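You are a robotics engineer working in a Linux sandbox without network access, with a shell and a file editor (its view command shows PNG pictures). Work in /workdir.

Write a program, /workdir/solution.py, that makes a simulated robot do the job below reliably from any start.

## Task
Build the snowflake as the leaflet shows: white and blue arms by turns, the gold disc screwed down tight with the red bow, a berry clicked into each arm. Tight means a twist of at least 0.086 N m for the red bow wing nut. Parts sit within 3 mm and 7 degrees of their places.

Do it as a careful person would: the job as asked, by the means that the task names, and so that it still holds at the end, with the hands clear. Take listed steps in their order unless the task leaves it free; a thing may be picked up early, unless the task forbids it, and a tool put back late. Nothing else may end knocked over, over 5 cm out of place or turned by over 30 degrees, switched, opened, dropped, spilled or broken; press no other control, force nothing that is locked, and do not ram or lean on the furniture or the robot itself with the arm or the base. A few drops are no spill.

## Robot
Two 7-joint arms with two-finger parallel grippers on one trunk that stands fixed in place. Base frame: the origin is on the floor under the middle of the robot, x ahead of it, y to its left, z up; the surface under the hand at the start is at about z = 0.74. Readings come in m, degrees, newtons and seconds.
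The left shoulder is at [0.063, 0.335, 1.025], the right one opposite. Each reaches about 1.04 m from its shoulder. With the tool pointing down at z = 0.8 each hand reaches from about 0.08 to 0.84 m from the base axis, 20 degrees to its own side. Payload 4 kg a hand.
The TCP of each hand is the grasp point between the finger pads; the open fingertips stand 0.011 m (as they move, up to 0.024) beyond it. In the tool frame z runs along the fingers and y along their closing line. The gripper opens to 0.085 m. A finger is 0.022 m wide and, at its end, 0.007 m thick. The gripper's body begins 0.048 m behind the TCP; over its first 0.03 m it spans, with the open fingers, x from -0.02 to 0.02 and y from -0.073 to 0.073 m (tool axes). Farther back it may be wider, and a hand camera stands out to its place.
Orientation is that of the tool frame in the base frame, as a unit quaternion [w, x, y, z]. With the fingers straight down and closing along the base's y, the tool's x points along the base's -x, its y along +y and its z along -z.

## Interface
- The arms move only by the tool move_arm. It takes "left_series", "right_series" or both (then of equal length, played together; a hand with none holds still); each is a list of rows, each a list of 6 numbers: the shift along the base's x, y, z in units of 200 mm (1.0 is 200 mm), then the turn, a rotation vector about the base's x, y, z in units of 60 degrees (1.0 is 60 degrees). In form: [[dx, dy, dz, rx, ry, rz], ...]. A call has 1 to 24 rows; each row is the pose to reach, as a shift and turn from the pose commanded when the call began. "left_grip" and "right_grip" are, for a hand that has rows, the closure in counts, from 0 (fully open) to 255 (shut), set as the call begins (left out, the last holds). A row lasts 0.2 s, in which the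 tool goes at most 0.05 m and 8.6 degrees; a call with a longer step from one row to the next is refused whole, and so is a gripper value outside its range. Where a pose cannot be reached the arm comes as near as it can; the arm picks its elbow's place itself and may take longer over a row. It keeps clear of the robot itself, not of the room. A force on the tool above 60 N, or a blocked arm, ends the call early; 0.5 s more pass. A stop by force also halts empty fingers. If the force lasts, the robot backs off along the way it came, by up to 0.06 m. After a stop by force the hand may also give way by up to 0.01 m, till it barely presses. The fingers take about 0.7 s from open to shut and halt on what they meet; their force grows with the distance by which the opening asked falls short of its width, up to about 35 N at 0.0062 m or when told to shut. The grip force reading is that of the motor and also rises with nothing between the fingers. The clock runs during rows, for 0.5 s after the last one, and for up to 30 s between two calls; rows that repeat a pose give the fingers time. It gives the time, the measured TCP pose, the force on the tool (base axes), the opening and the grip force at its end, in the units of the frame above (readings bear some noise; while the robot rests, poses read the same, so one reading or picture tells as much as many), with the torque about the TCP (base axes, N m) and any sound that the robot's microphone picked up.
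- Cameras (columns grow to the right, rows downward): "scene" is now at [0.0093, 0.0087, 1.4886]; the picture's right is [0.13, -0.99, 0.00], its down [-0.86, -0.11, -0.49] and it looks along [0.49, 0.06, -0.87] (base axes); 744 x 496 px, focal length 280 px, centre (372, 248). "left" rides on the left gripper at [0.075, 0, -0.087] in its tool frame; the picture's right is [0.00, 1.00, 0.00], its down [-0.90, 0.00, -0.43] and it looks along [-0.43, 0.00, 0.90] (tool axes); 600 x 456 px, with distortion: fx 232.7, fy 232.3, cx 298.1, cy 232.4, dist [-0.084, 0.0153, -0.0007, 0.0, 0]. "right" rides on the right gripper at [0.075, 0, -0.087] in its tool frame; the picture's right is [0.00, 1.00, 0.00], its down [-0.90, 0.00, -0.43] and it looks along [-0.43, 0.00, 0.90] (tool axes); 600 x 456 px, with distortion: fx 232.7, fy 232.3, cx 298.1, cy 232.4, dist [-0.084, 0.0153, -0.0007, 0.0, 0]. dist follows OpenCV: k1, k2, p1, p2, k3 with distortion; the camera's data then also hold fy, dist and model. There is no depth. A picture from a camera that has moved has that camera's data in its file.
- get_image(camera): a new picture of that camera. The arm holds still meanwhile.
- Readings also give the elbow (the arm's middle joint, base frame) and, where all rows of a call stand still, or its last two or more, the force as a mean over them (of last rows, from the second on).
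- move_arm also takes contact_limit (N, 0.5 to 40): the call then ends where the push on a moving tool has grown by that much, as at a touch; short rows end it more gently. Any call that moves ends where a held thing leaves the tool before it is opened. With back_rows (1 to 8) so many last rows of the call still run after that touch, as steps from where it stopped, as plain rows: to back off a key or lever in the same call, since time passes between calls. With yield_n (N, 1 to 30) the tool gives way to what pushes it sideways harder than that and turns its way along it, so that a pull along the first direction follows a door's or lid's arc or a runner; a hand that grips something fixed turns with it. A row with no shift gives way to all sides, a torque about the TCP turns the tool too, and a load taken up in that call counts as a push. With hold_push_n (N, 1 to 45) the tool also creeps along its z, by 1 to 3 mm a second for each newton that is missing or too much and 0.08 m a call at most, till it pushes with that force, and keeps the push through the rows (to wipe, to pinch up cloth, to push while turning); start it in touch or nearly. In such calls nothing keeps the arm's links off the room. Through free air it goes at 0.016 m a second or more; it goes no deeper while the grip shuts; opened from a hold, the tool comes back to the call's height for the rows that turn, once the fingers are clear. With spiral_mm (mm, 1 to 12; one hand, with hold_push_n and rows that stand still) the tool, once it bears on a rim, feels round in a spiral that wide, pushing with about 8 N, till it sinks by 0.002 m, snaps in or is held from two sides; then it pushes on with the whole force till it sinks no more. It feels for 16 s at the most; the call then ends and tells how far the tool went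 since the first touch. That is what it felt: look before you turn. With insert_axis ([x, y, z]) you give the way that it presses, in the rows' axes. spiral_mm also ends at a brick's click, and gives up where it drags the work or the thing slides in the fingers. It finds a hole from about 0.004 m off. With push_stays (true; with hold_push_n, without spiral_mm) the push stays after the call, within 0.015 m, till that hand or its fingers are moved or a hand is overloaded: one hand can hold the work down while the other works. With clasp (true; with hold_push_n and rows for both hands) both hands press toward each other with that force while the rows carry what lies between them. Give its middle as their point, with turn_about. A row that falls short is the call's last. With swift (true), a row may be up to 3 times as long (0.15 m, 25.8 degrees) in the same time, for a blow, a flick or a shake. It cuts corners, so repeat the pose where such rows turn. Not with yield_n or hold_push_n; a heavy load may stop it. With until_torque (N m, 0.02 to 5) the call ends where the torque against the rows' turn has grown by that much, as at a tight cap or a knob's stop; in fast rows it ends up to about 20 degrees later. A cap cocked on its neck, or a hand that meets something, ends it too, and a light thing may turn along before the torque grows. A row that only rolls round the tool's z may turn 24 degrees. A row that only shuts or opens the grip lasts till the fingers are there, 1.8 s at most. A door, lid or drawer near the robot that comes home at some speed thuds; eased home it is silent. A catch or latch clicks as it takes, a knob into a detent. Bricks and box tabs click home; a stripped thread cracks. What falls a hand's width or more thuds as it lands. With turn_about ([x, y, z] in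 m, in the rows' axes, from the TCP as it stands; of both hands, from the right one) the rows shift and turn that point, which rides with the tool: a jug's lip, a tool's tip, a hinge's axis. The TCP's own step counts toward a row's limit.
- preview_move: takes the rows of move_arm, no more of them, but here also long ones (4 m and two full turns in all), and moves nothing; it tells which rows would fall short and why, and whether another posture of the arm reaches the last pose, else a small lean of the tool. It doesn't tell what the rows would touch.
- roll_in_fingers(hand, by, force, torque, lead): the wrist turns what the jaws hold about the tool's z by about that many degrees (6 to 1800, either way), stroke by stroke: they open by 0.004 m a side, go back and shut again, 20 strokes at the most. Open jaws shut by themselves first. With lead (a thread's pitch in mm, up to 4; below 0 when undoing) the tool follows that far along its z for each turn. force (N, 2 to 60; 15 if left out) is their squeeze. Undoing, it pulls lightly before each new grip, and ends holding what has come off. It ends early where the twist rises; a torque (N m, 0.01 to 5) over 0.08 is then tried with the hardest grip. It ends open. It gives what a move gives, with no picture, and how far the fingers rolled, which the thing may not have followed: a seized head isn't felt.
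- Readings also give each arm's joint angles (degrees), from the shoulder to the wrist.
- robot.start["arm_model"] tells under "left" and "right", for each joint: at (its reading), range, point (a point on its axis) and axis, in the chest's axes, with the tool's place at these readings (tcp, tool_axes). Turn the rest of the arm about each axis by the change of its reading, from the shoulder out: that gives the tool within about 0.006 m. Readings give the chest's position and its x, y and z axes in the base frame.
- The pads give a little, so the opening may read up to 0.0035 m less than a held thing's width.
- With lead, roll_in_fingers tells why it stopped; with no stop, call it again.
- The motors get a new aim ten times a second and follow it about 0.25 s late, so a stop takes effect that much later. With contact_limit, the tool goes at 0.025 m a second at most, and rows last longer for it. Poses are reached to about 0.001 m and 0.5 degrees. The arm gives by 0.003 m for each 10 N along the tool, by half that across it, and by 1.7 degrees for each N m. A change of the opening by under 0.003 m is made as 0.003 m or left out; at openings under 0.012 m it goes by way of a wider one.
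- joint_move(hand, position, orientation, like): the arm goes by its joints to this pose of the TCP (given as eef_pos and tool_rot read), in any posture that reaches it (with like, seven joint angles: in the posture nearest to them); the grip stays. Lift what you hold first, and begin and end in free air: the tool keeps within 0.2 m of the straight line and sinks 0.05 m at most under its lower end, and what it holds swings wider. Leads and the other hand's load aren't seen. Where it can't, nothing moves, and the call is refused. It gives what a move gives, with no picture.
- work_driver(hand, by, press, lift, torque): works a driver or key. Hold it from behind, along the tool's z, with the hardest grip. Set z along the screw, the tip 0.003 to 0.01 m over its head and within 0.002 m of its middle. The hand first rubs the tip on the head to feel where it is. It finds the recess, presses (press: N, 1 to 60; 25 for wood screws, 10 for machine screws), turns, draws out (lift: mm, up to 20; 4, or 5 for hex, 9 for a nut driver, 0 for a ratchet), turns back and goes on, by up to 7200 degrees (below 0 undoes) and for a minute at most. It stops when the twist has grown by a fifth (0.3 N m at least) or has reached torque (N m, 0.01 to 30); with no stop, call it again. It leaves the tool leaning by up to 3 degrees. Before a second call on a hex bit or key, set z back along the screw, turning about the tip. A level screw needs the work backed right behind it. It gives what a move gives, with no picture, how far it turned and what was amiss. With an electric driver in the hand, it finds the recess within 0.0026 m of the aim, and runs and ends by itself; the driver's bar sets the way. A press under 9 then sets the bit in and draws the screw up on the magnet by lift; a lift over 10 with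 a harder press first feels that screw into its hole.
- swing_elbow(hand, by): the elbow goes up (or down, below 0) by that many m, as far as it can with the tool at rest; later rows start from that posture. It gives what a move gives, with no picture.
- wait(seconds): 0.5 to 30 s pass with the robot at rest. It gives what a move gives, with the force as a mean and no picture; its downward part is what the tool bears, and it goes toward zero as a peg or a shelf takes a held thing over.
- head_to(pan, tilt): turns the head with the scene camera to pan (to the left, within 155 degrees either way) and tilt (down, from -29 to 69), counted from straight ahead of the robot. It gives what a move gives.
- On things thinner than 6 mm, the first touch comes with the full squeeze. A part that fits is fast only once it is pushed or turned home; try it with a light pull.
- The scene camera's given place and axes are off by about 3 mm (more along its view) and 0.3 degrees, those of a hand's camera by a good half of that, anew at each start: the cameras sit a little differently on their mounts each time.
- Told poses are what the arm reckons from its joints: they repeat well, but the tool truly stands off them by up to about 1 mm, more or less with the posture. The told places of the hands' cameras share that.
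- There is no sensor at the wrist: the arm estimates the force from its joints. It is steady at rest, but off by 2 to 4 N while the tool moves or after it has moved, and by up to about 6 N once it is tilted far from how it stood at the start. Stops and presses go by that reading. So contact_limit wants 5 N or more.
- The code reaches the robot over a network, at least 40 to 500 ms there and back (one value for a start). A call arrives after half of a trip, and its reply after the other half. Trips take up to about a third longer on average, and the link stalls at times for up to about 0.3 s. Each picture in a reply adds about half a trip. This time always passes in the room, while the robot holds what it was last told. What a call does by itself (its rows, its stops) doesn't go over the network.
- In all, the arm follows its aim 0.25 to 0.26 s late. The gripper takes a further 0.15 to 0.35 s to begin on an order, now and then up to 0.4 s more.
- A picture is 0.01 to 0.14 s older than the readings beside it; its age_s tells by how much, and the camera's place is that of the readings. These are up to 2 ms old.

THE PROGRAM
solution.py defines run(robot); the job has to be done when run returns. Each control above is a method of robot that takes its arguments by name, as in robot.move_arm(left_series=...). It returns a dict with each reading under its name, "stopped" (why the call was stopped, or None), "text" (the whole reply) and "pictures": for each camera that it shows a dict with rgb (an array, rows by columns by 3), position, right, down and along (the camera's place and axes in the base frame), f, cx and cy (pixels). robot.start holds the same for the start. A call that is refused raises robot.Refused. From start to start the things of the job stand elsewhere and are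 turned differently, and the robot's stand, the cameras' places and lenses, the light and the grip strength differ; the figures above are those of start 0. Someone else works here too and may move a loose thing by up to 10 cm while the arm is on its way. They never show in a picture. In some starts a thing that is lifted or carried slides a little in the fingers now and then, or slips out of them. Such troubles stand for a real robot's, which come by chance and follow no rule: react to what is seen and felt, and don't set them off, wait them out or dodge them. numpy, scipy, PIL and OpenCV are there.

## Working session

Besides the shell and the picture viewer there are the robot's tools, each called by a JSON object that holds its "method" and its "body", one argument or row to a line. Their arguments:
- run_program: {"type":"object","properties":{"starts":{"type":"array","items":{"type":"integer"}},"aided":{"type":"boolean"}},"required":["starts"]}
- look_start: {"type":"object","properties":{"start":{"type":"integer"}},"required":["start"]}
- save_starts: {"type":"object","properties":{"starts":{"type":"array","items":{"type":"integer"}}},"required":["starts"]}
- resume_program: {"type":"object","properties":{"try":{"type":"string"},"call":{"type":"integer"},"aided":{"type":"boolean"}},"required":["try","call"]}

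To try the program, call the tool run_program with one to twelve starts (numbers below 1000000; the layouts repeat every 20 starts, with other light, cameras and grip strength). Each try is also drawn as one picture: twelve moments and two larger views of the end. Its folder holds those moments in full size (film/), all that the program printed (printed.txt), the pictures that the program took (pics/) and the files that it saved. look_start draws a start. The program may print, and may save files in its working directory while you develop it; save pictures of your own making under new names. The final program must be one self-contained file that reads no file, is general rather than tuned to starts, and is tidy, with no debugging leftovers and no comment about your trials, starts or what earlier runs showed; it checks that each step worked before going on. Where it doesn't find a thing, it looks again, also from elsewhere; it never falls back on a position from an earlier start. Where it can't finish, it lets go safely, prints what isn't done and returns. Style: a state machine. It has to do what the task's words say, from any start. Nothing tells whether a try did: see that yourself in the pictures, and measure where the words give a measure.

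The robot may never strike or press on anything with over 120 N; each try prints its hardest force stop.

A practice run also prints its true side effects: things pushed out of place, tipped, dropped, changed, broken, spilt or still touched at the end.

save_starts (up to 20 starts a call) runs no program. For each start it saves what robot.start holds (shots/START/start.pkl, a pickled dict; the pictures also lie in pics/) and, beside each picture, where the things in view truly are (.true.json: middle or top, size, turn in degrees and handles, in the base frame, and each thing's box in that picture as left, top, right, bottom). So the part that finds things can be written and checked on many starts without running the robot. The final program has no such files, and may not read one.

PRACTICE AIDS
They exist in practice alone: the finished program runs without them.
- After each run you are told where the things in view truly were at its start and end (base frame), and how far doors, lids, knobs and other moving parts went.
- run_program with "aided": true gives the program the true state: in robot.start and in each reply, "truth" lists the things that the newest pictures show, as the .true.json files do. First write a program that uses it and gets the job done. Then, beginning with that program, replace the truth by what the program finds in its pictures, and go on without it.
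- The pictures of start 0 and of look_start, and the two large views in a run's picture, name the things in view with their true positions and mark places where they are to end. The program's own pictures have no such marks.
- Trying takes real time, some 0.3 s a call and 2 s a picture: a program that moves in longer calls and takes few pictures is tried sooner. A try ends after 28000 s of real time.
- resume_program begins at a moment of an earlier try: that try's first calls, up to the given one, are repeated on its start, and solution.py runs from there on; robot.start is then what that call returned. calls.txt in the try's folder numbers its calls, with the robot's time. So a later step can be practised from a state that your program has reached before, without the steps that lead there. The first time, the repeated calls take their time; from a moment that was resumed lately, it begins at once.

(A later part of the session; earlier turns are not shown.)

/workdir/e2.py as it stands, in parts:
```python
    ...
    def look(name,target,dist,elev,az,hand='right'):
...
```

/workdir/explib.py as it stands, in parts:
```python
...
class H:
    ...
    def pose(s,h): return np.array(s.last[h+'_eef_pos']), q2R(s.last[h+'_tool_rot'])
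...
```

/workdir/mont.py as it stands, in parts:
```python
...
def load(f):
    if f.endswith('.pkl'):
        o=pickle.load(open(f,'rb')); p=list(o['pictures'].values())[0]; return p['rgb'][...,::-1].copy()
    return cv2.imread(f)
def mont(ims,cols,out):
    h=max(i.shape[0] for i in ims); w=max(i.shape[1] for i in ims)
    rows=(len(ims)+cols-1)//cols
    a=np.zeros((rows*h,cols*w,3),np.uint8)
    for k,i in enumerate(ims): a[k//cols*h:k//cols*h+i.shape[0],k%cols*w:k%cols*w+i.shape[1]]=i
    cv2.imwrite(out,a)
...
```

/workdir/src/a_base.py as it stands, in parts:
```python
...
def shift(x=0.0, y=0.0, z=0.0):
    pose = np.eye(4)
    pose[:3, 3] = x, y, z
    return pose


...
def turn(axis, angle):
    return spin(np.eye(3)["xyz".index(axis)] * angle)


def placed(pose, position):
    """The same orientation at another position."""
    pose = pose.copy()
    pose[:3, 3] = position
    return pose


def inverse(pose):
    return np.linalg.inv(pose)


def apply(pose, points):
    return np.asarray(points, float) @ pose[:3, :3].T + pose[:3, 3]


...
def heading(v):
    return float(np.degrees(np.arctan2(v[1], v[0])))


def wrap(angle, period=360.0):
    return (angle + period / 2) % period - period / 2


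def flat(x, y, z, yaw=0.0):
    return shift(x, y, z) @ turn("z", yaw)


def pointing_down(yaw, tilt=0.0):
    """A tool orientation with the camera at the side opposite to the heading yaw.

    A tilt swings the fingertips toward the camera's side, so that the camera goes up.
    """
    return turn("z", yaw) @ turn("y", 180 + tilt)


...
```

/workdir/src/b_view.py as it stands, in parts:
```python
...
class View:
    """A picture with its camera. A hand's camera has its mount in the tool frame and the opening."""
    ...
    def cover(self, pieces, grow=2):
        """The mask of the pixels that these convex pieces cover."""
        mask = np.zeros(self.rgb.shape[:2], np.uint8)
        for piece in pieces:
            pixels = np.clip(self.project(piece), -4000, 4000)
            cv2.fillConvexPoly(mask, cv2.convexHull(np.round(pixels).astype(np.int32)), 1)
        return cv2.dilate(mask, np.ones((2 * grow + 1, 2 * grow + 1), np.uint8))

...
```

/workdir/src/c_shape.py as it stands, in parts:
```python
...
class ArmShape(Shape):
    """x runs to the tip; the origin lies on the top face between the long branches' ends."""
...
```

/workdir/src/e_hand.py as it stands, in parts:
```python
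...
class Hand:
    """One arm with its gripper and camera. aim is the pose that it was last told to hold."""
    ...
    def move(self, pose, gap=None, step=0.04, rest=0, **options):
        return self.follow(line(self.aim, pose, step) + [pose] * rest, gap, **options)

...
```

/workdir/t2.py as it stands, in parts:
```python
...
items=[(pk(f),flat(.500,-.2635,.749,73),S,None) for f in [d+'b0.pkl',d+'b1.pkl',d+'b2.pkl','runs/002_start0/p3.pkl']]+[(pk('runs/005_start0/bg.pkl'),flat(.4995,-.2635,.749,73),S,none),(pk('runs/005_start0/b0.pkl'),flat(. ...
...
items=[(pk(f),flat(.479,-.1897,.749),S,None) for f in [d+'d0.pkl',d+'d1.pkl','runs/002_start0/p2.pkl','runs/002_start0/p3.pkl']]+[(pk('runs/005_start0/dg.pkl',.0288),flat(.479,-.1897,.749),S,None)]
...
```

```bash
cd /workdir && cat src/c_shape.py
```

```text
# ---------------------------------------------------------------- the parts' shapes

# Colour mixes that are high on a part and fall across its edge.
WHITE = (0.34, 0.33, 0.33)
BLUE = (-0.7, 0.0, 1.0)
GOLD = (0.6, 0.4, -1.0)
RED = (1.0, -0.5, -0.5)
WOOD = (0.2, 0.8, -0.9)
DARK = (-0.34, -0.33, -0.33)


@dataclass
class Edges:
    """Points on a part's edges, with the way along the edge and the way out of the part."""
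    points: np.ndarray
    along: np.ndarray
    outward: np.ndarray
    mix: tuple

    def where(self, keep):
        return Edges(self.points[keep], self.along[keep], self.outward[keep], self.mix)


def outline_edges(outline, z, mix, step=1.2 * MM):
    """The edges of a level face whose outline runs counter-clockwise."""
    points, along = [], []
    for a, b in zip(outline, np.roll(outline, -1, 0)):
        length = np.linalg.norm(b - a)
        count = int((length - 1.2 * MM) / step) + 1
        for s in length / 2 + (np.arange(count) - (count - 1) / 2) * step:
            points.append([*(a + (b - a) * s / length), z])
            along.append([*(b - a) / length, 0.0])
    return Edges(np.array(points), np.array(along), np.cross(along, UP), mix)


def circle_edges(radius, z, mix, count, hole=False, x=0.0):
    radial = ring(1.0, 0.0, count)
    return Edges(radial * radius + [x, 0, z], np.cross(UP, radial), -radial if hole else radial, mix)


def outline_seen_from(eye, pieces, mix, step=0.9 * MM):
    """The edges along which a union of convex pieces stands out, as seen from eye."""
    way = unit(np.vstack(pieces).mean(0) - eye)
    right = unit(np.cross(way, np.eye(3)[np.argmin(abs(way))]))
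    axes = np.array([right, np.cross(way, right)]).T

    def picture(points):
        return ((points - eye) @ axes / ((points - eye) @ way)[:, None] * 1000).astype(np.float32)

    corners = [piece[cv2.convexHull(picture(piece), returnPoints=False)[:, 0]] for piece in pieces]
    points, along, outward = [], [], []
    for k, hull in enumerate(corners):
        sides = np.roll(hull, -1, 0) - hull
        counts = np.maximum(np.round(np.linalg.norm(sides, axis=1) / step), 1).astype(int)
        side = np.repeat(np.arange(len(hull)), counts)
        share = np.concatenate([(np.arange(n) + 0.5) / n for n in counts])
        mine = hull[side] + sides[side] * share[:, None]
        normal = unit(np.cross(sides[side], mine - eye))
        normal *= np.sign(np.sum(normal * (mine - hull.mean(0)), 1))[:, None]
        keep = np.ones(len(mine), bool)
        probe = picture(mine + normal * 0.8 * MM)
        for other in corners[:k] + corners[k + 1:]:
            a = picture(other)
            e, d = np.roll(a, -1, 0) - a, probe[:, None] - a
            cross = e[:, 0] * d[..., 1] - e[:, 1] * d[..., 0]
            keep &= ~((cross >= 0).all(1) | (cross <= 0).all(1))
        points.append(mine[keep])
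        along.append(unit(sides[side])[keep])
        outward.append(normal[keep])
    return Edges(np.vstack(points), np.vstack(along), np.vstack(outward), mix)


def mirrored(half):
    """A whole outline in metres from its left half in mm, listed from tail to tip."""
    half = np.array(half, float)
    return np.vstack([half * [1, -1], half[half[:, 1] > 0][::-1]]) * MM


class Shape:
    """A part's edges to find it by and its convex pieces, in its own frame."""
    fixed_edges = ()
    pieces = ()

    def edges(self, eye):
        return self.fixed_edges


class ArmShape(Shape):
    """x runs to the tip; the origin lies on the top face between the long branches' ends."""
    OUTLINE = mirrored([
        (-44.2, 10.55), (-26.9, 6.0), (-26.9, 8), (-12.1, 8), (-3.5, 22.9), (0, 24.35), (3.3, 22.95),
        (4.85, 18.9), (-1.45, 8), (2.8, 8.1), (6.15, 10.4), (10.7, 11.15), (15, 10.2), (17.9, 8.05),
        (22.6, 8.05), (27.8, 17.05), (31.2, 18.35), (34.45, 16.95), (36, 13.1), (33.1, 8), (35.8, 8.3),
        (48.4, 0)])

    def __init__(self, mix, squash=1.0):
        self.mix = mix
        outline = self.OUTLINE * [1, squash]
        hole = circle_edges(2.9 * MM, 0, mix, 16, hole=True, x=ARM_HOLE)
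        hole.points[:, 1] *= squash
        self.fixed_edges = [outline_edges(outline, 0, mix), hole]
        count = len(outline)
        spans = [[0, 1], [2, 3, 14, 20, 21], [9, 10, 11, 12, 13]]
        groups = [span + [count - 1 - i for i in span] for span in spans]
        for branch in ([3, 4, 5, 6, 7, 8], [14, 15, 16, 17, 18, 19]):
            groups += [branch, [count - 1 - i for i in branch]]
        self.pieces = [prism(outline[group], -ARM_THICK + (4 * MM if k == 0 else 0), 0)
                       for k, group in enumerate(groups)]


class HubShape(Shape):
    """The origin lies on the top face at the stud; x runs through a slot."""

    def __init__(self):
        sector = np.array([(42, -6.55, 0), (24.4, -11.25, 0), (24.4, 11.25, 0), (42, 6.55, 0),
                           (42, 24.25, 0)]) * MM
        self.outline = np.vstack([apply(turn("z", 60 * k), sector) for k in range(6)])[:, :2]
        self.fixed_edges = [outline_edges(self.outline, 0, WHITE)]
        self.pieces = [prism(self.outline[4::5], -HUB_TOP, 0),
                       np.vstack([ring(3 * MM, 0, 8), ring(3 * MM, STUD_TOP - HUB_TOP, 8)])]

    def rim(self):
        """The hub with only its outer edges, which stay in sight when its slots are filled."""
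        edges = self.fixed_edges[0]
        radial = np.sum(edges.points * edges.outward, 1)
        shape = Shape()
        shape.fixed_edges = [edges.where((radial > 41 * MM) & (np.linalg.norm(edges.points, axis=1) > 43.2 * MM))]
        shape.pieces = self.pieces
        return shape


class DiscShape(Shape):
    """The origin lies in the middle of the underside."""

    def __init__(self):
        self.pieces = [np.vstack([ring(DISC_RADIUS, 0, 72), ring(DISC_RADIUS, 3 * MM, 72)]),
                       np.vstack([ring(BOSS_WIDTH / 2, 3 * MM), ring(BOSS_WIDTH / 2, DISC_HEIGHT)])]
        self.hole = circle_edges(3.2 * MM, DISC_HEIGHT, GOLD, 24, hole=True)

    def edges(self, eye):
        return [outline_seen_from(eye, self.pieces, GOLD, 3 * MM), self.hole]


class BowShape(Shape):
    """The origin lies at the mouth of the thread, z along the thread and x along the wings."""

    def __init__(self):
        wing = np.array([(6, -2.5), (19, -7.5), (21, -5.5), (21, 5.5), (19, 7.5), (6, 2.5)]) * MM
        knot = np.vstack([ring(7 * MM, 0), ring(7 * MM, 12 * MM), ring(5 * MM, BOW_HEIGHT)])
        self.pieces = [knot] + [prism(wing * sign, 0, 12.5 * MM) for sign in (1, -1)]

    def edges(self, eye):
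        return [outline_seen_from(eye, self.pieces, RED)]


class BerryShape(Shape):
    """The origin lies in the middle of the ball, and the stem runs along -z."""

    def __init__(self):
        lifts = np.radians(np.arange(-75, 90, 30))
        ball = np.vstack([ring(BALL_RADIUS * np.cos(a), BALL_RADIUS * np.sin(a), 12) for a in lifts])
        self.stem = np.vstack([ring(STEM_RADIUS, -BERRY_SEAT, 16), ring(STEM_RADIUS, 1 * MM - STEM_TIP, 16),
                               ring(STEM_RADIUS - 0.8 * MM, -STEM_TIP, 16)])
        self.pieces = [ball, self.stem]

    def edges(self, eye):
        way, distance = unit(eye), np.linalg.norm(eye)
        radial = apply(turn_onto(UP, way + 1e-6), ring(1.0, 0.0, 48))
        lean = BALL_RADIUS / distance
        outward = radial * np.sqrt(1 - lean ** 2) + way * lean
        ball = Edges(outward * BALL_RADIUS, np.cross(way, radial), outward, RED)
        stem = outline_seen_from(eye, [self.stem], WOOD, 0.6 * MM)
        sight = unit(stem.points - eye)
        off_ball = np.linalg.norm(np.cross(sight, eye), axis=1) > BALL_RADIUS + 0.8 * MM
        return [ball.where(outward[:, 2] > -0.55), stem.where(off_ball & (stem.points[:, 2] < -9.5 * MM))]


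ARMS = {"white": ArmShape(WHITE), "blue": ArmShape(BLUE)}
HUB, DISC, BOW, BERRY = HubShape(), DiscShape(), BowShape(), BerryShape()


# ---------------------------------------------------------------- fitting a shape to pictures

@dataclass
class Fit:
    pose: np.ndarray
    match: float        # the share of the edge points in sight that have an edge right at them
    seen: float         # the share of the edge points that are in sight
    matches: list       # match for each group of edges

    def good(self, match=0.6, seen=0.3):
        return self.match >= match and self.seen >= seen


def search_edges(view, edges, pose, reach, hidden):
    """Looks across each projected edge point for the three strongest steps in colour.

    Returns how the points move across their edges with the pose, and the steps' offsets in pixels.
    """
    points = apply(pose, edges.points)
    pixels = view.project(points)
    shown = view.shows(pixels, hidden) if len(points) else np.zeros(0, bool)
    points, pixels = points[shown], pixels[shown]
    slope = np.stack([view.project(points + step) - pixels for step in np.eye(3) * 1e-5], -1) / 1e-5
    along = unit(np.einsum("nij,nj->ni", slope, edges.along[shown] @ pose[:3, :3].T))
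    outward = np.einsum("nij,nj->ni", slope, edges.outward[shown] @ pose[:3, :3].T)
    across = along[:, ::-1] * [1, -1]
    across *= np.sign(np.sum(across * outward, 1))[:, None]
    steps = np.arange(-reach - 1.25, reach + 1.3, 0.25)
    lines = pixels[:, None] + steps[:, None] * across[:, None]
    profile = sum(sample(view.channel(edges.mix), lines + k * along[:, None]) for k in (-0.7, 0, 0.7)) / 3
    fall, steps = profile[:, :-8] - profile[:, 8:], steps[4:-4]
    before, here, after = fall[:, :-2], fall[:, 1:-1], fall[:, 2:]
    peak = (here >= before) & (here > after) & (here > 7) & (here > 0.3 * fall.max(1, keepdims=True, initial=0))
    exact = steps[1:-1] + 0.125 * (before - after) / np.minimum(before - 2 * here + after, -1e-6)
    best = np.argsort(-here * peak, axis=1)[:, :3]
    offsets = np.take_along_axis(np.where(peak, exact, 1e3), best, 1)
    pull = np.einsum("ni,nij->nj", across, slope)
    jacobian = np.c_[pull * MM, np.cross(points - pose[:3, 3], pull) * np.pi / 180, np.ones(len(points))]
    return jacobian, offsets


def fit(views, shape, start, slack, reaches=(6, 4, 2.5, 1.5), hidden=None, prior=None):
    """Moves a shape from the pose start till its edges lie on those of the pictures.

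    slack tells how far the pose may lie from prior (start, if there is none): in mm along the
    base axes and in degrees about them. hidden holds a mask for each view, else the fingers hide.
    """
    pose, bloom = start.copy(), 0.0
    prior = start if prior is None else prior
    stiffness = 1 / np.r_[slack, 0.15] ** 2
    hidden = hidden or [None] * len(views)
    for reach in reaches:
        found, total = [], 0
        for view, mask in zip(views, hidden):
            for edges in shape.edges(apply(inverse(pose), view.eye)):
                found.append(search_edges(view, edges, pose, reach, mask))
                total += len(edges.points)
        jacobian, offsets = (np.vstack(part) for part in zip(*found))
        if len(offsets) < 8:
            return Fit(pose, 0.0, 0.0, [0.0] * len(found))
        gone = np.r_[(pose - prior)[:3, 3] / MM, turn_between(prior, pose), 0.0]
        step = np.r_[np.zeros(6), bloom]
        for width in np.geomspace(reach * 0.6, max(reach * 0.2, 0.35), 6):
            misses = offsets - (jacobian @ step)[:, None]
            miss = misses[np.arange(len(misses)), abs(misses).argmin(1)]
            weight = (abs(miss) < 100) / (1 + (miss / width) ** 2) ** 2 / max(width, 0.6) ** 2
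            normal = jacobian.T @ (jacobian * weight[:, None]) + np.diag(stiffness)
            step += np.linalg.solve(normal, jacobian.T @ (weight * miss) - stiffness * (gone + step))
        pose = placed(spin(step[3:6]) @ pose, pose[:3, 3] + step[:3] * MM)
        bloom = step[6]
    hit = abs(offsets - (jacobian @ step)[:, None]).min(1) < 0.7
    groups = np.split(hit, np.cumsum([len(part[1]) for part in found])[:-1])
    return Fit(pose, float(hit.mean()), len(hit) / total, [g.sum() / max(len(g), 1) for g in groups])


def best_fit(views, shape, starts, slack, **options):
    fits = [fit(views, shape, start, slack, **options) for start in starts]
    return max(fits, key=lambda f: f.match * np.sqrt(f.seen))
```

```bash
cd /workdir && cat src/e_hand.py dev.py mont.py
```

```text
# ---------------------------------------------------------------- the robot

class Setback(Exception):
    """A step did not work out; the state that meets it looks again and retries."""


class Linkage:
    """An arm's kinematics, to choose postures that keep clear of limits and singularities."""

    def __init__(self, model, chest):
        self.rest = np.radians(model["at"])
        self.limits = np.radians(model["range"])
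        self.axes = unit(model["axis"])
        self.points = np.array(model["point"]) + chest
        self.tcp = np.array(model["tcp"]) + chest
        self.tool_axes = Rotation.from_matrix(np.array(model["tool_axes"]).T).as_matrix()
        self.shoulder = self.points[1]

    def forward(self, q):
        """The tool's pose, and each joint's axis and a point on it."""
        rotation, offset = np.eye(3), np.zeros(3)
        axes, points = np.empty((7, 3)), np.empty((7, 3))
        for i, joint in enumerate(Rotation.from_rotvec(self.axes * (q - self.rest)[:, None]).as_matrix()):
            axes[i], points[i] = rotation @ self.axes[i], rotation @ self.points[i] + offset
            rotation = rotation @ joint
            offset = points[i] - rotation @ self.points[i]
        tool = shift(*(rotation @ self.tcp + offset))
        tool[:3, :3] = rotation @ self.tool_axes
        return tool, axes, points

    def solve(self, pose, q, rounds=14, hold_swivel=False):
        """The joints near q that reach a pose, limits aside; None if there are none."""
        for _ in range(rounds):
            tool, axes, points = self.forward(q)
            error = np.r_[(pose - tool)[:3, 3], 0.3 * np.radians(turn_between(tool, pose))]
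            if np.linalg.norm(error) < 0.5 * MM:
                return q
            jacobian = np.vstack([np.cross(axes, tool[:3, 3] - points).T, 0.3 * axes.T])
            jacobian[:, 2] *= not hold_swivel
            step = jacobian.T @ np.linalg.solve(jacobian @ jacobian.T + 2e-5 * np.eye(6), error)
            q = q + step * min(1.0, 0.7 / abs(step).max())
        return None

    def strain(self, q):
        """How awkward a posture is: about 0 for an easy one, infinite for one that is not to be used."""
        room = np.degrees(np.minimum(q - self.limits[:, 0], self.limits[:, 1] - q)).min()
        elbow, wrist = np.degrees(q[3]), abs(np.degrees(q[5]))
        if room < 5 or elbow < 20 or q[1] < -0.3 or abs(q[2]) > 1.3:
            return np.inf
        return (max(0, 20 - room) / 10 + max(0, 45 - elbow) / 15 + max(0, 25 - wrist) / 8
                + q[2] ** 2 + max(0, abs(q[4]) - 1.6) ** 2)

    def posture(self, pose):
        """The easiest joints for a pose with their strain; None and infinity if it is out of reach."""
        reach = apply(pose, [0, 0, -0.30]) - self.shoulder
        best = None, np.inf
        if not 0.25 < np.linalg.norm(reach) < 0.735:
            return best
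        bend = np.arccos(np.clip((reach @ reach - 0.277) / 0.265, -1, 0.97))
        lift = np.arctan2(np.hypot(*reach[:2]), reach[2]) - 0.42 * bend
        for swivel in (0.0, 0.6, -0.6):
            q = np.array([np.arctan2(reach[1], reach[0]) * self.axes[0, 2], lift, swivel, bend, 0, 0, 0])
            q[0] -= 0.8 * swivel * np.sign(self.forward(q)[1][[0, 2], 2].prod())
            for seed in self.wrists(q, pose):
                found = self.solve(pose, seed, hold_swivel=True)
                if found is not None:
                    found = wrap(found, 2 * np.pi)
                    best = min(best, (found, self.strain(found)), key=lambda option: option[1])
            if best[1] < 0.4:
                break
        return best

    def wrists(self, q, pose):
        """The two settings of the wrist that turn the tool as in pose, the rest staying at q."""
        tool, axes, _ = self.forward(q)
        frame = Rotation.from_matrix(np.array([np.cross(axes[5], axes[4]), axes[5], axes[4]]).T)
        change = frame.inv() * Rotation.from_matrix(pose[:3, :3] @ tool[:3, :3].T) * frame
        a, b, c = change.as_euler("ZYZ")
        c *= np.sign(axes[6] @ axes[4])
        return [np.r_[q[:4], a, b, c], np.r_[q[:4], a + np.pi, -b, c + np.pi]]


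def blend(a, b, share, extra_yaw=0.0):
    """A pose on the way from a to b: it swings about the vertical, by extra_yaw more, and tilts."""
    x, y, z, w = Rotation.from_matrix(b[:3, :3] @ a[:3, :3].T).as_quat(canonical=True)
    yaw = np.degrees(2 * np.arctan2(z, w))
    tilt = turn_between(a, turn("z", -yaw) @ b)
    pose = turn("z", (yaw + extra_yaw) * share) @ spin(tilt * share) @ a
    return placed(pose, a[:3, 3] + (b - a)[:3, 3] * share)


def line(a, b, step=0.04, extra_yaw=0.0):
    """The poses of the rows that lead from a to b."""
    swing = 8 * np.linalg.norm(turn_between(a, blend(a, b, 1 / 8, extra_yaw)))
    count = max(1, int(np.ceil(np.linalg.norm((b - a)[:3, 3]) / step)), int(np.ceil(swing / 7.8)))
    return [blend(a, b, (i + 1) / count, extra_yaw) for i in range(count)]


class Hand:
    """One arm with its gripper and camera. aim is the pose that it was last told to hold."""

    def __init__(self, robot, name, readings):
        self.robot, self.name, self.readings = robot, name, readings
        self.side = 1 if name == "left" else -1
        self.linkage = Linkage(readings["arm_model"][name], np.array(readings["chest position"]))
        self.aim = self.pose
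        camera = View(readings["pictures"][name])
        self.mount = inverse(self.pose) @ camera.pose

    def reading(self, key):
        return np.array(self.readings[f"{self.name}_{key}"], float)

    @property
    def pose(self):
        pose = shift(*self.reading("eef_pos"))
        pose[:3, :3] = Rotation.from_quat(np.roll(self.reading("tool_rot"), -1)).as_matrix()
        return pose

    @property
    def gap(self):
        return float(self.reading("finger_gap"))

    @property
    def joints(self):
        return np.radians(self.reading("joint angles"))

    def call(self, control, **arguments):
        reply = getattr(self.robot, control)(**arguments)
        self.readings.update(reply)
        return reply

    def look(self):
        picture = self.robot.get_image(camera=self.name)["pictures"][self.name]
        return View(picture, self.mount, self.gap)

    def follow(self, poses, gap=None, **options):
        """Runs through the poses, one to a row. Returns why it was stopped, or None."""
        if gap is not None:
            options[f"{self.name}_grip"] = int(np.clip(round(256 - gap / 0.0851 * 255), 0, 255))
        while poses:
            count = 1
            while count < min(24, len(poses)) and np.linalg.norm(turn_between(self.aim, poses[count])) < 165:
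                count += 1
            batch, poses = poses[:count], poses[count:]
            options[f"{self.name}_series"] = [
                [*(pose - self.aim)[:3, 3] / 0.2, *turn_between(self.aim, pose) / 60] for pose in batch]
            stopped = self.call("move_arm", **options)["stopped"]
            self.aim = self.pose if stopped or "hold_push_n" in options else batch[-1]
            if stopped:
                return stopped
        return None

    def move(self, pose, gap=None, step=0.04, rest=0, **options):
        return self.follow(line(self.aim, pose, step) + [pose] * rest, gap, **options)

    def rise(self, height, **options):
        return self.move(shift(z=height) @ self.aim, **options)

    def grip(self, gap):
        self.follow([self.aim], gap)
        return self.gap

    def settle(self, pose, within=0.25 * MM, tries=4):
        """Moves to a pose and takes out what the joints' friction leaves of the way."""
        self.move(pose, step=0.02)
        for _ in range(tries):
            miss = (pose - self.pose)[:3, 3]
            if np.hypot(*miss[:2]) < within and abs(miss[2]) < 0.5 * MM:
                break
            self.move(shift(*miss * 0.7) @ self.aim)

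    def path_strain(self, poses):
        """How awkward the arm gets if it follows these poses from its present posture."""
        q, worst = self.joints, 0.0
        before = self.linkage.strain(q)
        for i, pose in enumerate(poses):
            q, previous = self.linkage.solve(pose, q), q
            if q is None or abs(q - previous).max() > 0.6:
                return np.inf
            strain = self.linkage.strain(q)
            if i > 2 or np.isfinite(before):
                worst = max(worst, strain)
        return strain + 0.2 * worst

    def travel(self, pose, height, gap=None):
        """Goes up to a height, across and down to a pose, in a posture that suits that pose."""
        start = placed(self.aim, [*self.aim[:2, 3], max(self.aim[2, 3], height)])
        over = placed(pose, [*pose[:2, 3], max(pose[2, 3], height)])
        climb = line(self.aim, start) if start[2, 3] - self.aim[2, 3] > 2 * MM else []
        sink = line(over, pose, 0.03) if over[2, 3] - pose[2, 3] > 0.1 * MM else []
        paths = [climb + line(start, over, extra_yaw=extra) + sink for extra in (0, 360, -360)]
        strains = [self.path_strain(path) + 0.01 * len(path) for path in paths]
        joints, least = self.linkage.posture(pose)
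        path = paths[int(np.argmin(strains))]
        if min(strains) > least + 1.5:
            self.follow(climb)
            path = sink or [pose] if self.repose(over, joints) else path[len(climb):]
        stopped = self.follow(path + [pose], gap)
        if stopped or np.linalg.norm((self.pose - pose)[:3, 3]) > 4 * MM:
            self.aim = self.pose
            raise Setback(f"the {self.name} hand did not get to its place ({stopped})")

    def repose(self, pose, joints):
        """Goes to a pose by the joints, into the posture nearest to the given one."""
        x, y, z, w = Rotation.from_matrix(pose[:3, :3]).as_quat()
        try:
            reply = self.call("joint_move", hand=self.name, position=pose[:3, 3].tolist(),
                              orientation=[w, x, y, z], like=np.degrees(joints).tolist())
        except self.robot.Refused:
            return False
        self.aim = self.pose if reply["stopped"] else pose
        return True


import glob, pickle, json, time
exec(''.join(open(f).read() for f in sorted(glob.glob('/workdir/src/[a-y]_*.py'))))
from mont import mont
np.set_printoptions(precision=4, suppress=True, linewidth=170)
NOM=np.eye(4); NOM[:3,:3]=Rotation.from_matrix(np.array([[0,1,0],[-0.9026,0,-0.4305],[-0.4305,0,0.9026]]).T).as_matrix(); NOM[:3,3]=[0.075,0,-0.087]
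def pview(p,gap=0.085,hand=True): return View(p,NOM if hand else None,gap)
def pk(f,gap=0.085):
    o=pickle.load(open(f,'rb')); return pview(list(o['pictures'].values())[0],gap)
def png(f,gap=0.085):
    p=json.load(open(f[:-4]+'.json')); p['rgb']=cv2.imread(f)[...,::-1]; return pview(p,gap,'scene' not in f)
def desc(P): return '%s rv%s'%((P[:3,3]*1000).round(2),Rotation.from_matrix(P[:3,:3]).as_euler('ZYX',degrees=True).round(2))
def overlay(v,items,scale=4,size=None,mask=False,centre=None):
    pts=[]
    for shape,pose in items:
        for e in shape.edges(apply(inverse(pose),v.eye)): pts.append(v.project(apply(pose,e.points)))
    allp=np.vstack(pts) if pts else np.array([centre]); c=(allp.min(0)+allp.max(0))/2 if centre is None else np.array(centre)
    size=size or int((allp.max(0)-allp.min(0)).max()+20)
    x0,y0=np.round(c-size/2).astype(int)
    M=np.array([[scale,0,-x0*scale],[0,scale,-y0*scale]],float)
    rgb=v.rgb.copy()
    if mask: rgb[v.fingers>0,0]+=70
    im=cv2.warpAffine(rgb.clip(0,255).astype(np.uint8)[...,::-1],M,(int(size*scale),int(size*scale)),flags=cv2.INTER_CUBIC)
    for p in (allp if pts else []): cv2.circle(im,tuple(np.round((p-[x0,y0])*scale*16).astype(int)),12,(0,255,0),-1,cv2.LINE_AA,4)
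    return im
import cv2, numpy as np, sys, pickle
def load(f):
    if f.endswith('.pkl'):
        o=pickle.load(open(f,'rb')); p=list(o['pictures'].values())[0]; return p['rgb'][...,::-1].copy()
    return cv2.imread(f)
def mont(ims,cols,out):
    h=max(i.shape[0] for i in ims); w=max(i.shape[1] for i in ims)
    rows=(len(ims)+cols-1)//cols
    a=np.zeros((rows*h,cols*w,3),np.uint8)
    for k,i in enumerate(ims): a[k//cols*h:k//cols*h+i.shape[0],k%cols*w:k%cols*w+i.shape[1]]=i
    cv2.imwrite(out,a)
if __name__=='__main__':
    out,cols,crop,scale,rot=sys.argv[1:6]
    ims=[]
    for f in sys.argv[6:]:
        im=load(f)
        if crop!='-':
            x0,y0,x1,y1=map(int,crop.split(',')); im=im[y0:y1,x0:x1]
        im=cv2.resize(im,None,fx=float(scale),fy=float(scale),interpolation=cv2.INTER_CUBIC)
        if rot=='r': im=np.ascontiguousarray(im[::-1,::-1])
        cv2.putText(im,f.split('/')[-1][:-4],(3,14),0,0.5,(0,255,255),1)
        ims.append(im)
    mont(ims,int(cols),out)
```

```bash
cd /workdir && cat explib.py e5.py t2.py t3.py t4.py; cat runs/006_start0/calls.txt | cut -c1-200 | tail -50; cat shots/0/pics/*scene.true.json | head -c 5000
```

```text
import numpy as np, os, pickle
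from scipy.spatial.transform import Rotation as Rot
np.set_printoptions(precision=4, suppress=True, linewidth=160)
DOWN = np.array([[-1.,0,0],[0,1,0],[0,0,-1]])
def Rz(d): return Rot.from_euler('z',d,degrees=True).as_matrix()
def Ry(d): return Rot.from_euler('y',d,degrees=True).as_matrix()
def Rx(d): return Rot.from_euler('x',d,degrees=True).as_matrix()
def q2R(q): return Rot.from_quat([q[1],q[2],q[3],q[0]]).as_matrix()
def R2q(R):
    q=Rot.from_matrix(R).as_quat(); return [q[3],q[0],q[1],q[2]]
CAM=np.array([0.075,0,-0.087])
class H:
    def __init__(s,robot):
        s.r=robot; s.last=robot.start; s.cmd={}; s.n=0
        for h in ('left','right'): s.sync(h)
    def pose(s,h): return np.array(s.last[h+'_eef_pos']), q2R(s.last[h+'_tool_rot'])
    def sync(s,h): s.cmd[h]=s.pose(h)
    def show(s,h,tag=''):
        l=s.last
        print(tag,'t',l['clock'],h,l[h+'_eef_pos'],'F',l[h+'_force'],'T',l[h+'_wrist_torque'],'gap',l[h+'_finger_gap'],'gf',l[h+'_grip_force'],'stop',l['stopped'], 'J', l[h+'_joint angles'])
    def go(s,h,p=None,R=None,grip=None,step=0.04,ang=8,hold=0,**kw):
        p0,R0=s.cmd[h]
        p=p0 if p is None else np.array(p,float); R=R0 if R is None else R
        rv=Rot.from_matrix(R@R0.T).as_rotvec(); d=p-p0
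        n=max(1,int(np.ceil(np.linalg.norm(d)/step)),int(np.ceil(np.degrees(np.linalg.norm(rv))/ang)))
        fr=[(i+1)/n for i in range(n)]+[1.]*hold
        done=0
        while fr:
            part,fr=fr[:24],fr[24:]
            rows=[list(d*(f-done)/0.2)+list(np.degrees(rv)*(f-done)/60) for f in part]
            a={h+'_series':rows}
            if grip is not None: a[h+'_grip']=int(grip)
            s.last=s.r.move_arm(**a,**kw); done=part[-1]
            if s.last['stopped']:
                print('STOP',s.last['stopped']); s.sync(h); return s.last
        s.cmd[h]=(p,R)
        return s.last
    def snap(s,cam,name):
        o=s.r.get_image(camera=cam)
        pickle.dump(o,open(f'{name}.pkl','wb'))
        return o
    def camat(s,h,c,R): 
        return s.go(h,np.array(c)-R@CAM,R)
def run(robot):
    h=H(robot)
    jgo(h,'right',[0.3575,-0.235,0.83],DOWN)
    def rep(tag):
        p,R=h.pose('right'); print(tag,'err',((p-h.cmd['right'][0])*1000).round(1),np.degrees(Rot.from_matrix(R@h.cmd['right'][1].T).as_rotvec()).round(2),h.last['right_force'],h.last['right_wrist_torque'],h.last['right_finger_gap'],h.last['right_grip_force'],h.last['clock'])
    rep('start')
    for d in [(0.3,0,0)]*4+[(-0.3,0,0)]*4+[(0,0.3,0)]*3+[(0,-0.3,0)]*3+[(0,0,-1)]*3+[(0,0,-3)]*3+[(0,0,0)]*2+[(0,0,10),(0,0,-10),(0,0,10),(0,0,-10)]:
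        h.go('right',h.cmd['right'][0]+np.array(d)/1000); rep(d)
    h.go('right',[0.3575,-0.235,0.773],grip=80,step=0.02,hold=1); rep('down'); h.snap('right','g0')
    for g in (112,121):
        h.go('right',grip=g); rep(g)
    h.snap('right','g1')
    h.go('right',[0.3575,-0.235,0.83]); rep('up'); h.snap('right','g2')
    h.last=robot.wait(seconds=10); rep('wait'); h.snap('right','g3')
    h.go('right',[0.378+0.0692,0,0.83]); h.go('right',[0.378+0.0692,0,0.7925],step=0.02); rep('hover'); h.snap('right','g4')
    h.last=robot.wait(seconds=10); rep('wait'); h.snap('right','g5')
from dev import *
d='runs/003_start0/'
def cost(shape,items):
    c=0;n=0
    for v,pose,slack,hid in items:
        r=fit([v],shape,pose,slack,reaches=(3,2,1.5,1.5),hidden=[hid])
        for e in shape.edges(apply(inverse(r.pose),v.eye)):
            J,o=search_edges(v,e,r.pose,1.5,hid); m=abs(o).min(1); c+=np.log1p((np.minimum(m,1.5)/0.3)**2).sum(); n+=len(m)
    return c/n
none=np.zeros((456,600),np.uint8)
def opt(make,x0,items,name):
    o=minimize(lambda x:cost(make(x),items),x0,method='Nelder-Mead',options=dict(initial_simplex=np.vstack([x0,x0+np.eye(len(x0))*0.4]),maxfev=260,xatol=0.02,fatol=0.001))
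    print(name,cost(make(x0),items),o.fun,o.x.round(2))
def bow(x):
    s=BowShape(); wi,xo,wo,L,we,hw,rk,hk,rt=x
    wing=np.array([(6,-wi),(xo,-wo),(L,-we),(L,we),(xo,wo),(6,wi)])*MM
    s.pieces=[np.vstack([ring(rk*MM,0),ring(rk*MM,hk*MM),ring(rt*MM,14*MM)])]+[prism(wing*g,0,hw*MM) for g in (1,-1)]; return s
S=(2,2,.003,.003,.003,3)
items=[(pk(f),flat(.500,-.2635,.749,73),S,None) for f in [d+'b0.pkl',d+'b1.pkl',d+'b2.pkl','runs/002_start0/p3.pkl']]+[(pk('runs/005_start0/bg.pkl'),flat(.4995,-.2635,.749,73),S,none),(pk('runs/005_start0/b0.pkl'),flat(.4185,-.10,.920,0),(2,.6,2,.5,.5,1),None)]
opt(bow,np.array([2.5,19,7.5,21,5.5,12.5,7.3,11,5.]),items,'bow')
def disc(x):
    s=DiscShape(); r,h,rh,hh=x
    s.pieces[0]=np.vstack([ring(r*MM,0,72),ring(r*MM,h*MM,72)]); s.hole=circle_edges(rh*MM,hh*MM,GOLD,24,hole=True); return s
items=[(pk(f),flat(.479,-.1897,.749),S,None) for f in [d+'d0.pkl',d+'d1.pkl','runs/002_start0/p2.pkl','runs/002_start0/p3.pkl']]+[(pk('runs/005_start0/dg.pkl',.0288),flat(.479,-.1897,.749),S,None)]
opt(disc,np.array([35.3,3,3.2,14.]),items,'disc')
def berry(x):
    global BALL_RADIUS
    import dev
    dev.BALL_RADIUS=x[0]*MM; s=BerryShape()
    s.stem=np.vstack([ring(x[1]*MM,-7.5*MM,16),ring(x[1]*MM,(x[3]-x[2])*MM,16),ring((x[1]-x[4])*MM,-x[2]*MM,16)]); return s
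S=(2,2,.003,.5,.5,5)
items=[(pk(f),flat(.474,-.0487,.757,102)@turn('y',90),S,None) for f in ['runs/002_start0/p5.pkl',d+'r0.pkl',d+'r1.pkl','runs/002_start0/p2.pkl']]+[(pk(f),flat(.419,-.080,.757,-24)@turn('y',90),S,None) for f in ['runs/002_start0/p5.pkl',d+'h1.pkl',d+'h0.pkl',d+'r0.pkl']]
opt(berry,np.array([8,2.7,19,1,.8]),items,'berry')
from dev import *
for f in ['g0','g1','g2','g4','g5']:
    v=pk(f'runs/006_start0/{f}.pkl',0.058 if f=='g0' else 0.043)
    start=v.tool@shift(0,0,0.006)@turn('y',180)@shift(0,0,0)
    for sq in ([1.0] if f=='g0' else [0.875,0.885,0.895]):
        r=fit([v],ArmShape(WHITE,sq),start,(3,3,3,5,5,5),hidden=[np.zeros((456,600),np.uint8)])
        print(f,sq,desc(inverse(v.tool)@r.pose@turn('y',180)),round(r.match,2),r.matches[1])
    if f in('g4','g5'):
        A=ArmShape(WHITE,0.885); hid=v.fingers|v.cover([apply(r.pose,p) for p in A.pieces])
        h=fit([v],HUB,flat(.378,0,.766),(3,3,2,1,1,3),hidden=[hid]); print(' hub',desc(h.pose),h.match,h.seen,' rel',desc(inverse(h.pose)@r.pose))
from dev import *
for s in (0,2):
  o=pickle.load(open(f'shots/{s}/start.pkl','rb'))
  for n in ('left','right'):
    L=Linkage(o['arm_model'][n],np.array(o['chest position'])); sg=1 if n=='left' else -1
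    t=time.time()
    for p,yaw,tilt in [((.4,0,.77),0,0),((.4,0,.77),40,0),((.4,0,.77),60,0),((.4,0,.77),180,0),((.65,-.1*sg,.77),0,0),((.65,-.1*sg,.77),0,-20),((.4,.2*sg,.77),-90*sg+180,55),((.4,.2*sg,.77),180,55),((.4,.2*sg,.77),0,55)]:
        q,c=L.posture(placed(pointing_down(yaw,tilt),p))
        if s==0 and n=='left' or s==2 and n=='right': print(n,p,yaw,tilt,None if q is None else np.degrees(q).round(),round(c,2))
    print(time.time()-t)
print(pointing_down(0,30))
ims=[]
for f in ['d0','d1']:
    v=pk(f'runs/005_start0/{f}.pkl'); res=0.0001; g=(np.arange(900)-449.5)*res; gz=0.945-np.arange(450)*res
    P=np.stack(np.broadcast_arrays(0.419+g[None,:],-0.10,gz[:,None]),-1); uv=v.project(P).astype(np.float32)
    im=cv2.remap(v.rgb,uv[...,0],uv[...,1],cv2.INTER_CUBIC)[...,::-1].clip(0,255).astype(np.uint8).copy()
    for i in range(0,900,50): cv2.line(im,(i,0),(i,450),(255,0,0)); cv2.line(im,(0,i),(900,i),(255,0,0))
    ims.append(im)
v=pk('runs/005_start0/di.pkl',0.0288); ims.append(overlay(v,[],1.5,300,True,(300,300)))
v=pk('runs/004_start0/own200.pkl',0.0185); ims.append(overlay(v,[],0.75,600,True,(300,300)))
mont(ims,2,'v/a.png')
1 3.2 s joint_move
2 4.3 s move_arm
3 5.4 s move_arm
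4 6.5 s move_arm
5 7.5 s move_arm
6 8.6 s move_arm
7 9.6 s move_arm
8 10.7 s move_arm
9 11.8 s move_arm
10 12.9 s move_arm
11 13.9 s move_arm
12 15.0 s move_arm
13 16.1 s move_arm
14 17.1 s move_arm
15 18.1 s move_arm
16 19.2 s move_arm
17 20.3 s move_arm
18 21.5 s move_arm
19 22.5 s move_arm
20 23.6 s move_arm
21 24.6 s move_arm
22 25.8 s move_arm
23 26.8 s move_arm
24 27.9 s move_arm
25 28.9 s move_arm
26 30.1 s move_arm
27 31.1 s move_arm
28 32.9 s move_arm
29 33.2 s get_image
30 34.8 s move_arm
31 36.4 s move_arm
32 36.7 s get_image
33 38.2 s move_arm
34 38.6 s get_image
35 49.6 s wait
36 50.0 s get_image
37 52.5 s move_arm
38 53.7 s move_arm
39 54.0 s get_image
40 65.0 s wait
41 65.4 s get_image
{"time_s": 0.0, "things": [{"name": "white snowflake arm", "centre": [0.359, 0.386, 0.749], "size": [0.049, 0.093, 0.018], "yaw": 97.0, "tilt": 0, "foot_top_z": [0.74, 0.758], "box": [253, 239, 271, 269]}, {"name": "blue snowflake arm", "centre": [0.36, 0.235, 0.758], "size": [0.049, 0.093, 0.018], "yaw": -90.0, "tilt": 0, "foot_top_z": [0.749, 0.767], "box": [302, 244, 320, 274]}, {"name": "white snowflake arm", "centre": [0.36, 0.165, 0.758], "size": [0.049, 0.093, 0.018], "yaw": -90.0, "tilt": 0, "foot_top_z": [0.749, 0.767], "box": [326, 246, 343, 277]}, {"name": "blue snowflake arm", "centre": [0.346, -0.116, 0.758], "size": [0.049, 0.093, 0.018], "yaw": -147.0, "tilt": 0, "foot_top_z": [0.749, 0.767], "box": [415, 266, 446, 287]}, {"name": "white snowflake arm", "centre": [0.359, -0.235, 0.758], "size": [0.049, 0.093, 0.018], "yaw": -90.0, "tilt": 0, "foot_top_z": [0.749, 0.767], "box": [464, 262, 484, 294]}, {"name": "blue snowflake arm", "centre": [0.318, -0.333, 0.758], "size": [0.049, 0.093, 0.018], "yaw": -173.0, "tilt": 0, "foot_top_z": [0.749, 0.767], "box": [493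, 286, 529, 305]}, {"name": "gold cover disc", "centre": [0.48, -0.19, 0.756], "size": [0.071, 0.071, 0.014], "yaw": -90.0, "tilt": 0, "foot_top_z": [0.749, 0.763], "box": [445, 231, 469, 251]}, {"name": "red berry peg", "centre": [0.464, 0.376, 0.746], "size": [0.016, 0.016, 0.027], "yaw": 86.0, "tilt": 73, "foot_top_z": [0.733, 0.76]}, {"name": "red berry peg", "centre": [0.502, 0.276, 0.757], "size": [0.016, 0.016, 0.027], "yaw": 70.0, "tilt": 90, "foot_top_z": [0.749, 0.765]}, {"name": "red berry peg", "centre": [0.58, 0.321, 0.746], "size": [0.016, 0.016, 0.027], "yaw": -148.0, "tilt": 73, "foot_top_z": [0.733, 0.76]}, {"name": "red berry peg", "centre": [0.476, -0.054, 0.757], "size": [0.016, 0.016, 0.027], "yaw": -78.0, "tilt": 90, "foot_top_z": [0.749, 0.765], "box": [408, 233, 417, 239]}, {"name": "red berry peg", "centre": [0.416, -0.079, 0.757], "size": [0.016, 0.016, 0.027], "yaw": 156.0, "tilt": 90, "foot_top_z": [0.749, 0.765], "box": [417, 250, 423, 258]}, {"name": "red berry peg", "centre": [0.478, 0.175, 0.765], "size": [0.016, 0.016, 0.027], "yaw": -90.0, "tilt": 0, "foot_top_z": [0.751, 0.778]}, {"name": "red bow wing nut", "centre": [0.501, -0.264, 0.756], "size": [0.042, 0.015, 0.014], "yaw": 73.0, "tilt": 0, "foot_top_z": [0.749, 0.763], "box": [473, 232, 489, 242]}, {"name": "snowflake hub", "centre": [0.378, 0.0, 0.769], "size": [0.097, 0.084, 0.04], "yaw": -90.0, "tilt": 0, "foot_top_z": [0.749, 0.789], "box": [375, 247, 409, 278]}, {"name": "snowflake work board", "centre": [0.388, 0.0, 0.751], "size": [0.72, 0.3, 0.023], "yaw": -90.0, "tilt": 0, "foot_top_z": [0.74, 0.763], "box": [257, 207, 523, 328]}]}
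```

View /workdir/start0/pics/000_scene.png

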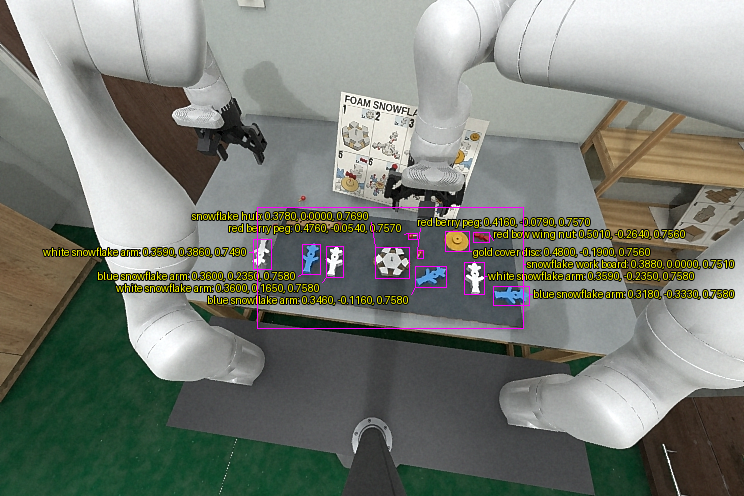

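```bash
cd /workdir && cat > build.sh <<'EOF'
#!/bin/bash
# ./build.sh            -> the real program
# ./build.sh exp.py     -> the program with an experiment appended (its run() wins)
cd /workdir
cat src/[a-z]_*.py > solution.py
for f in "$@"; do cat x/lib.py "$f" >> solution.py; done
python3 -m py_compile solution.py && wc -l solution.py
EOF
chmod +x build.sh; mkdir -p x old; mv e1.py e2.py e3.py e4.py e5.py t1.py t2.py t3.py t4.py explib.py kin.py old/
cat > x/lib.py <<'EOF'

import pickle
np.set_printoptions(precision=4, suppress=True, linewidth=170)
def desc(P): return '%s ypr%s'%((P[:3,3]*1000).round(2),Rotation.from_matrix(P[:3,:3]).as_euler('ZYX',degrees=True).round(2))
def hands_for(robot,start):
    readings=dict(pickle.load(open(f'/workdir/shots/{start}/start.pkl','rb')))
    hands={n:Hand(robot,n,readings) for n in ('left','right')}
    readings.update({k:v for k,v in robot.start.items() if k!='pictures'})
    if 'clock' not in robot.start: readings.update(robot.wait(seconds=0.5))
    for h in hands.values(): h.aim=h.pose
    return hands['left'],hands['right']
def rep(h,tag=''):
    r=h.readings; n=h.name
    print(tag,'t',r['clock'],(h.pose[:3,3]*1000).round(1),'F',r[n+'_force'],'T',r[n+'_wrist_torque'],'gap',r[n+'_finger_gap'],'gf',r[n+'_grip_force'],'stop',r['stopped'],[v for k,v in r.items() if 'sound' in k])
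    for k in [k for k in r if 'sound' in k]: del r[k]
def keep(v,name):
    pickle.dump(dict(v.__dict__,channels={},rgb=v.rgb.astype(np.uint8)),open(name+'.view','wb'))
    return v
NOMASK=np.zeros((456,600),np.uint8)
EOF
cat >> dev.py <<'EOF'
def vw(f):
    v=View.__new__(View); v.__dict__=pickle.load(open(f,'rb')); v.rgb=v.rgb.astype(np.float32); return v
NOMASK=np.zeros((456,600),np.uint8)
EOF
python3 - <<'EOF'
s=open('/workdir/mont.py').read()
s=s.replace("    return cv2.imread(f)","    if f.endswith('.view'): return pickle.load(open(f,'rb'))['rgb'][...,::-1].copy()\n    return cv2.imread(f)")
s=s.replace("f.split('/')[-1][:-4]","f.split('/')[-1].rsplit('.',1)[0]")
open('/workdir/mont.py','w').write(s)
EOF
cat > x/e6.py <<'EOF'
def run(robot):
    L,h=hands_for(robot,0)
    h.aim=placed(pointing_down(0),[0.4472,0,0.7925])
    A=ArmShape(WHITE,0.885)
    state=dict(grip=shift(0,0,0.006)@turn('y',180)@turn('z',0),hub=flat(.378,0,.766))
    def measure(tag):
        v=keep(h.look(),tag)
        r=fit([v],A,v.tool@state['grip'],(3,3,3,5,5,5),hidden=[NOMASK])
        state['grip']=inverse(v.tool)@r.pose
        hid=v.fingers|v.cover([apply(r.pose,p) for p in A.pieces])
        hub=fit([v],HUB,state['hub'],(3,3,2,1,1,3),hidden=[hid])
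        print(tag,'rel',desc(inverse(hub.pose)@r.pose),round(r.match,2),round(hub.match,2),'hand',desc(state['grip']@turn('y',180)),'hub',desc(hub.pose))
        return hub.pose,r.pose
    for name,dx,dy in [('a',0,0),('b',0,0.8),('c',0,-1.5),('d',1.5,0),('e',-1.2,0)]:
        for i in range(3):
            hub,arm=measure(f'{name}h{i}')
            want=hub@shift(ARM_SEAT+dx*MM,dy*MM,0.0205)
            d=want[:3,3]-arm[:3,3]; yaw=wrap(heading(want[:3,0])-heading(arm[:3,0]))
            if np.hypot(*d[:2])<0.25*MM and abs(yaw)<0.4: break
            h.move(placed(turn('z',yaw)@h.aim,h.aim[:3,3]+d))
        top=h.aim
        for k,dz in enumerate((-0.006,-0.005,-0.009)):
            h.move(shift(z=dz)@h.aim,step=0.003,rest=2); rep(h,f'{name} down{k}'); measure(f'{name}d{k}')
        h.move(top,step=0.005); rep(h,'up')
EOF
./build.sh x/e6.py
```

```text
751 solution.py
```

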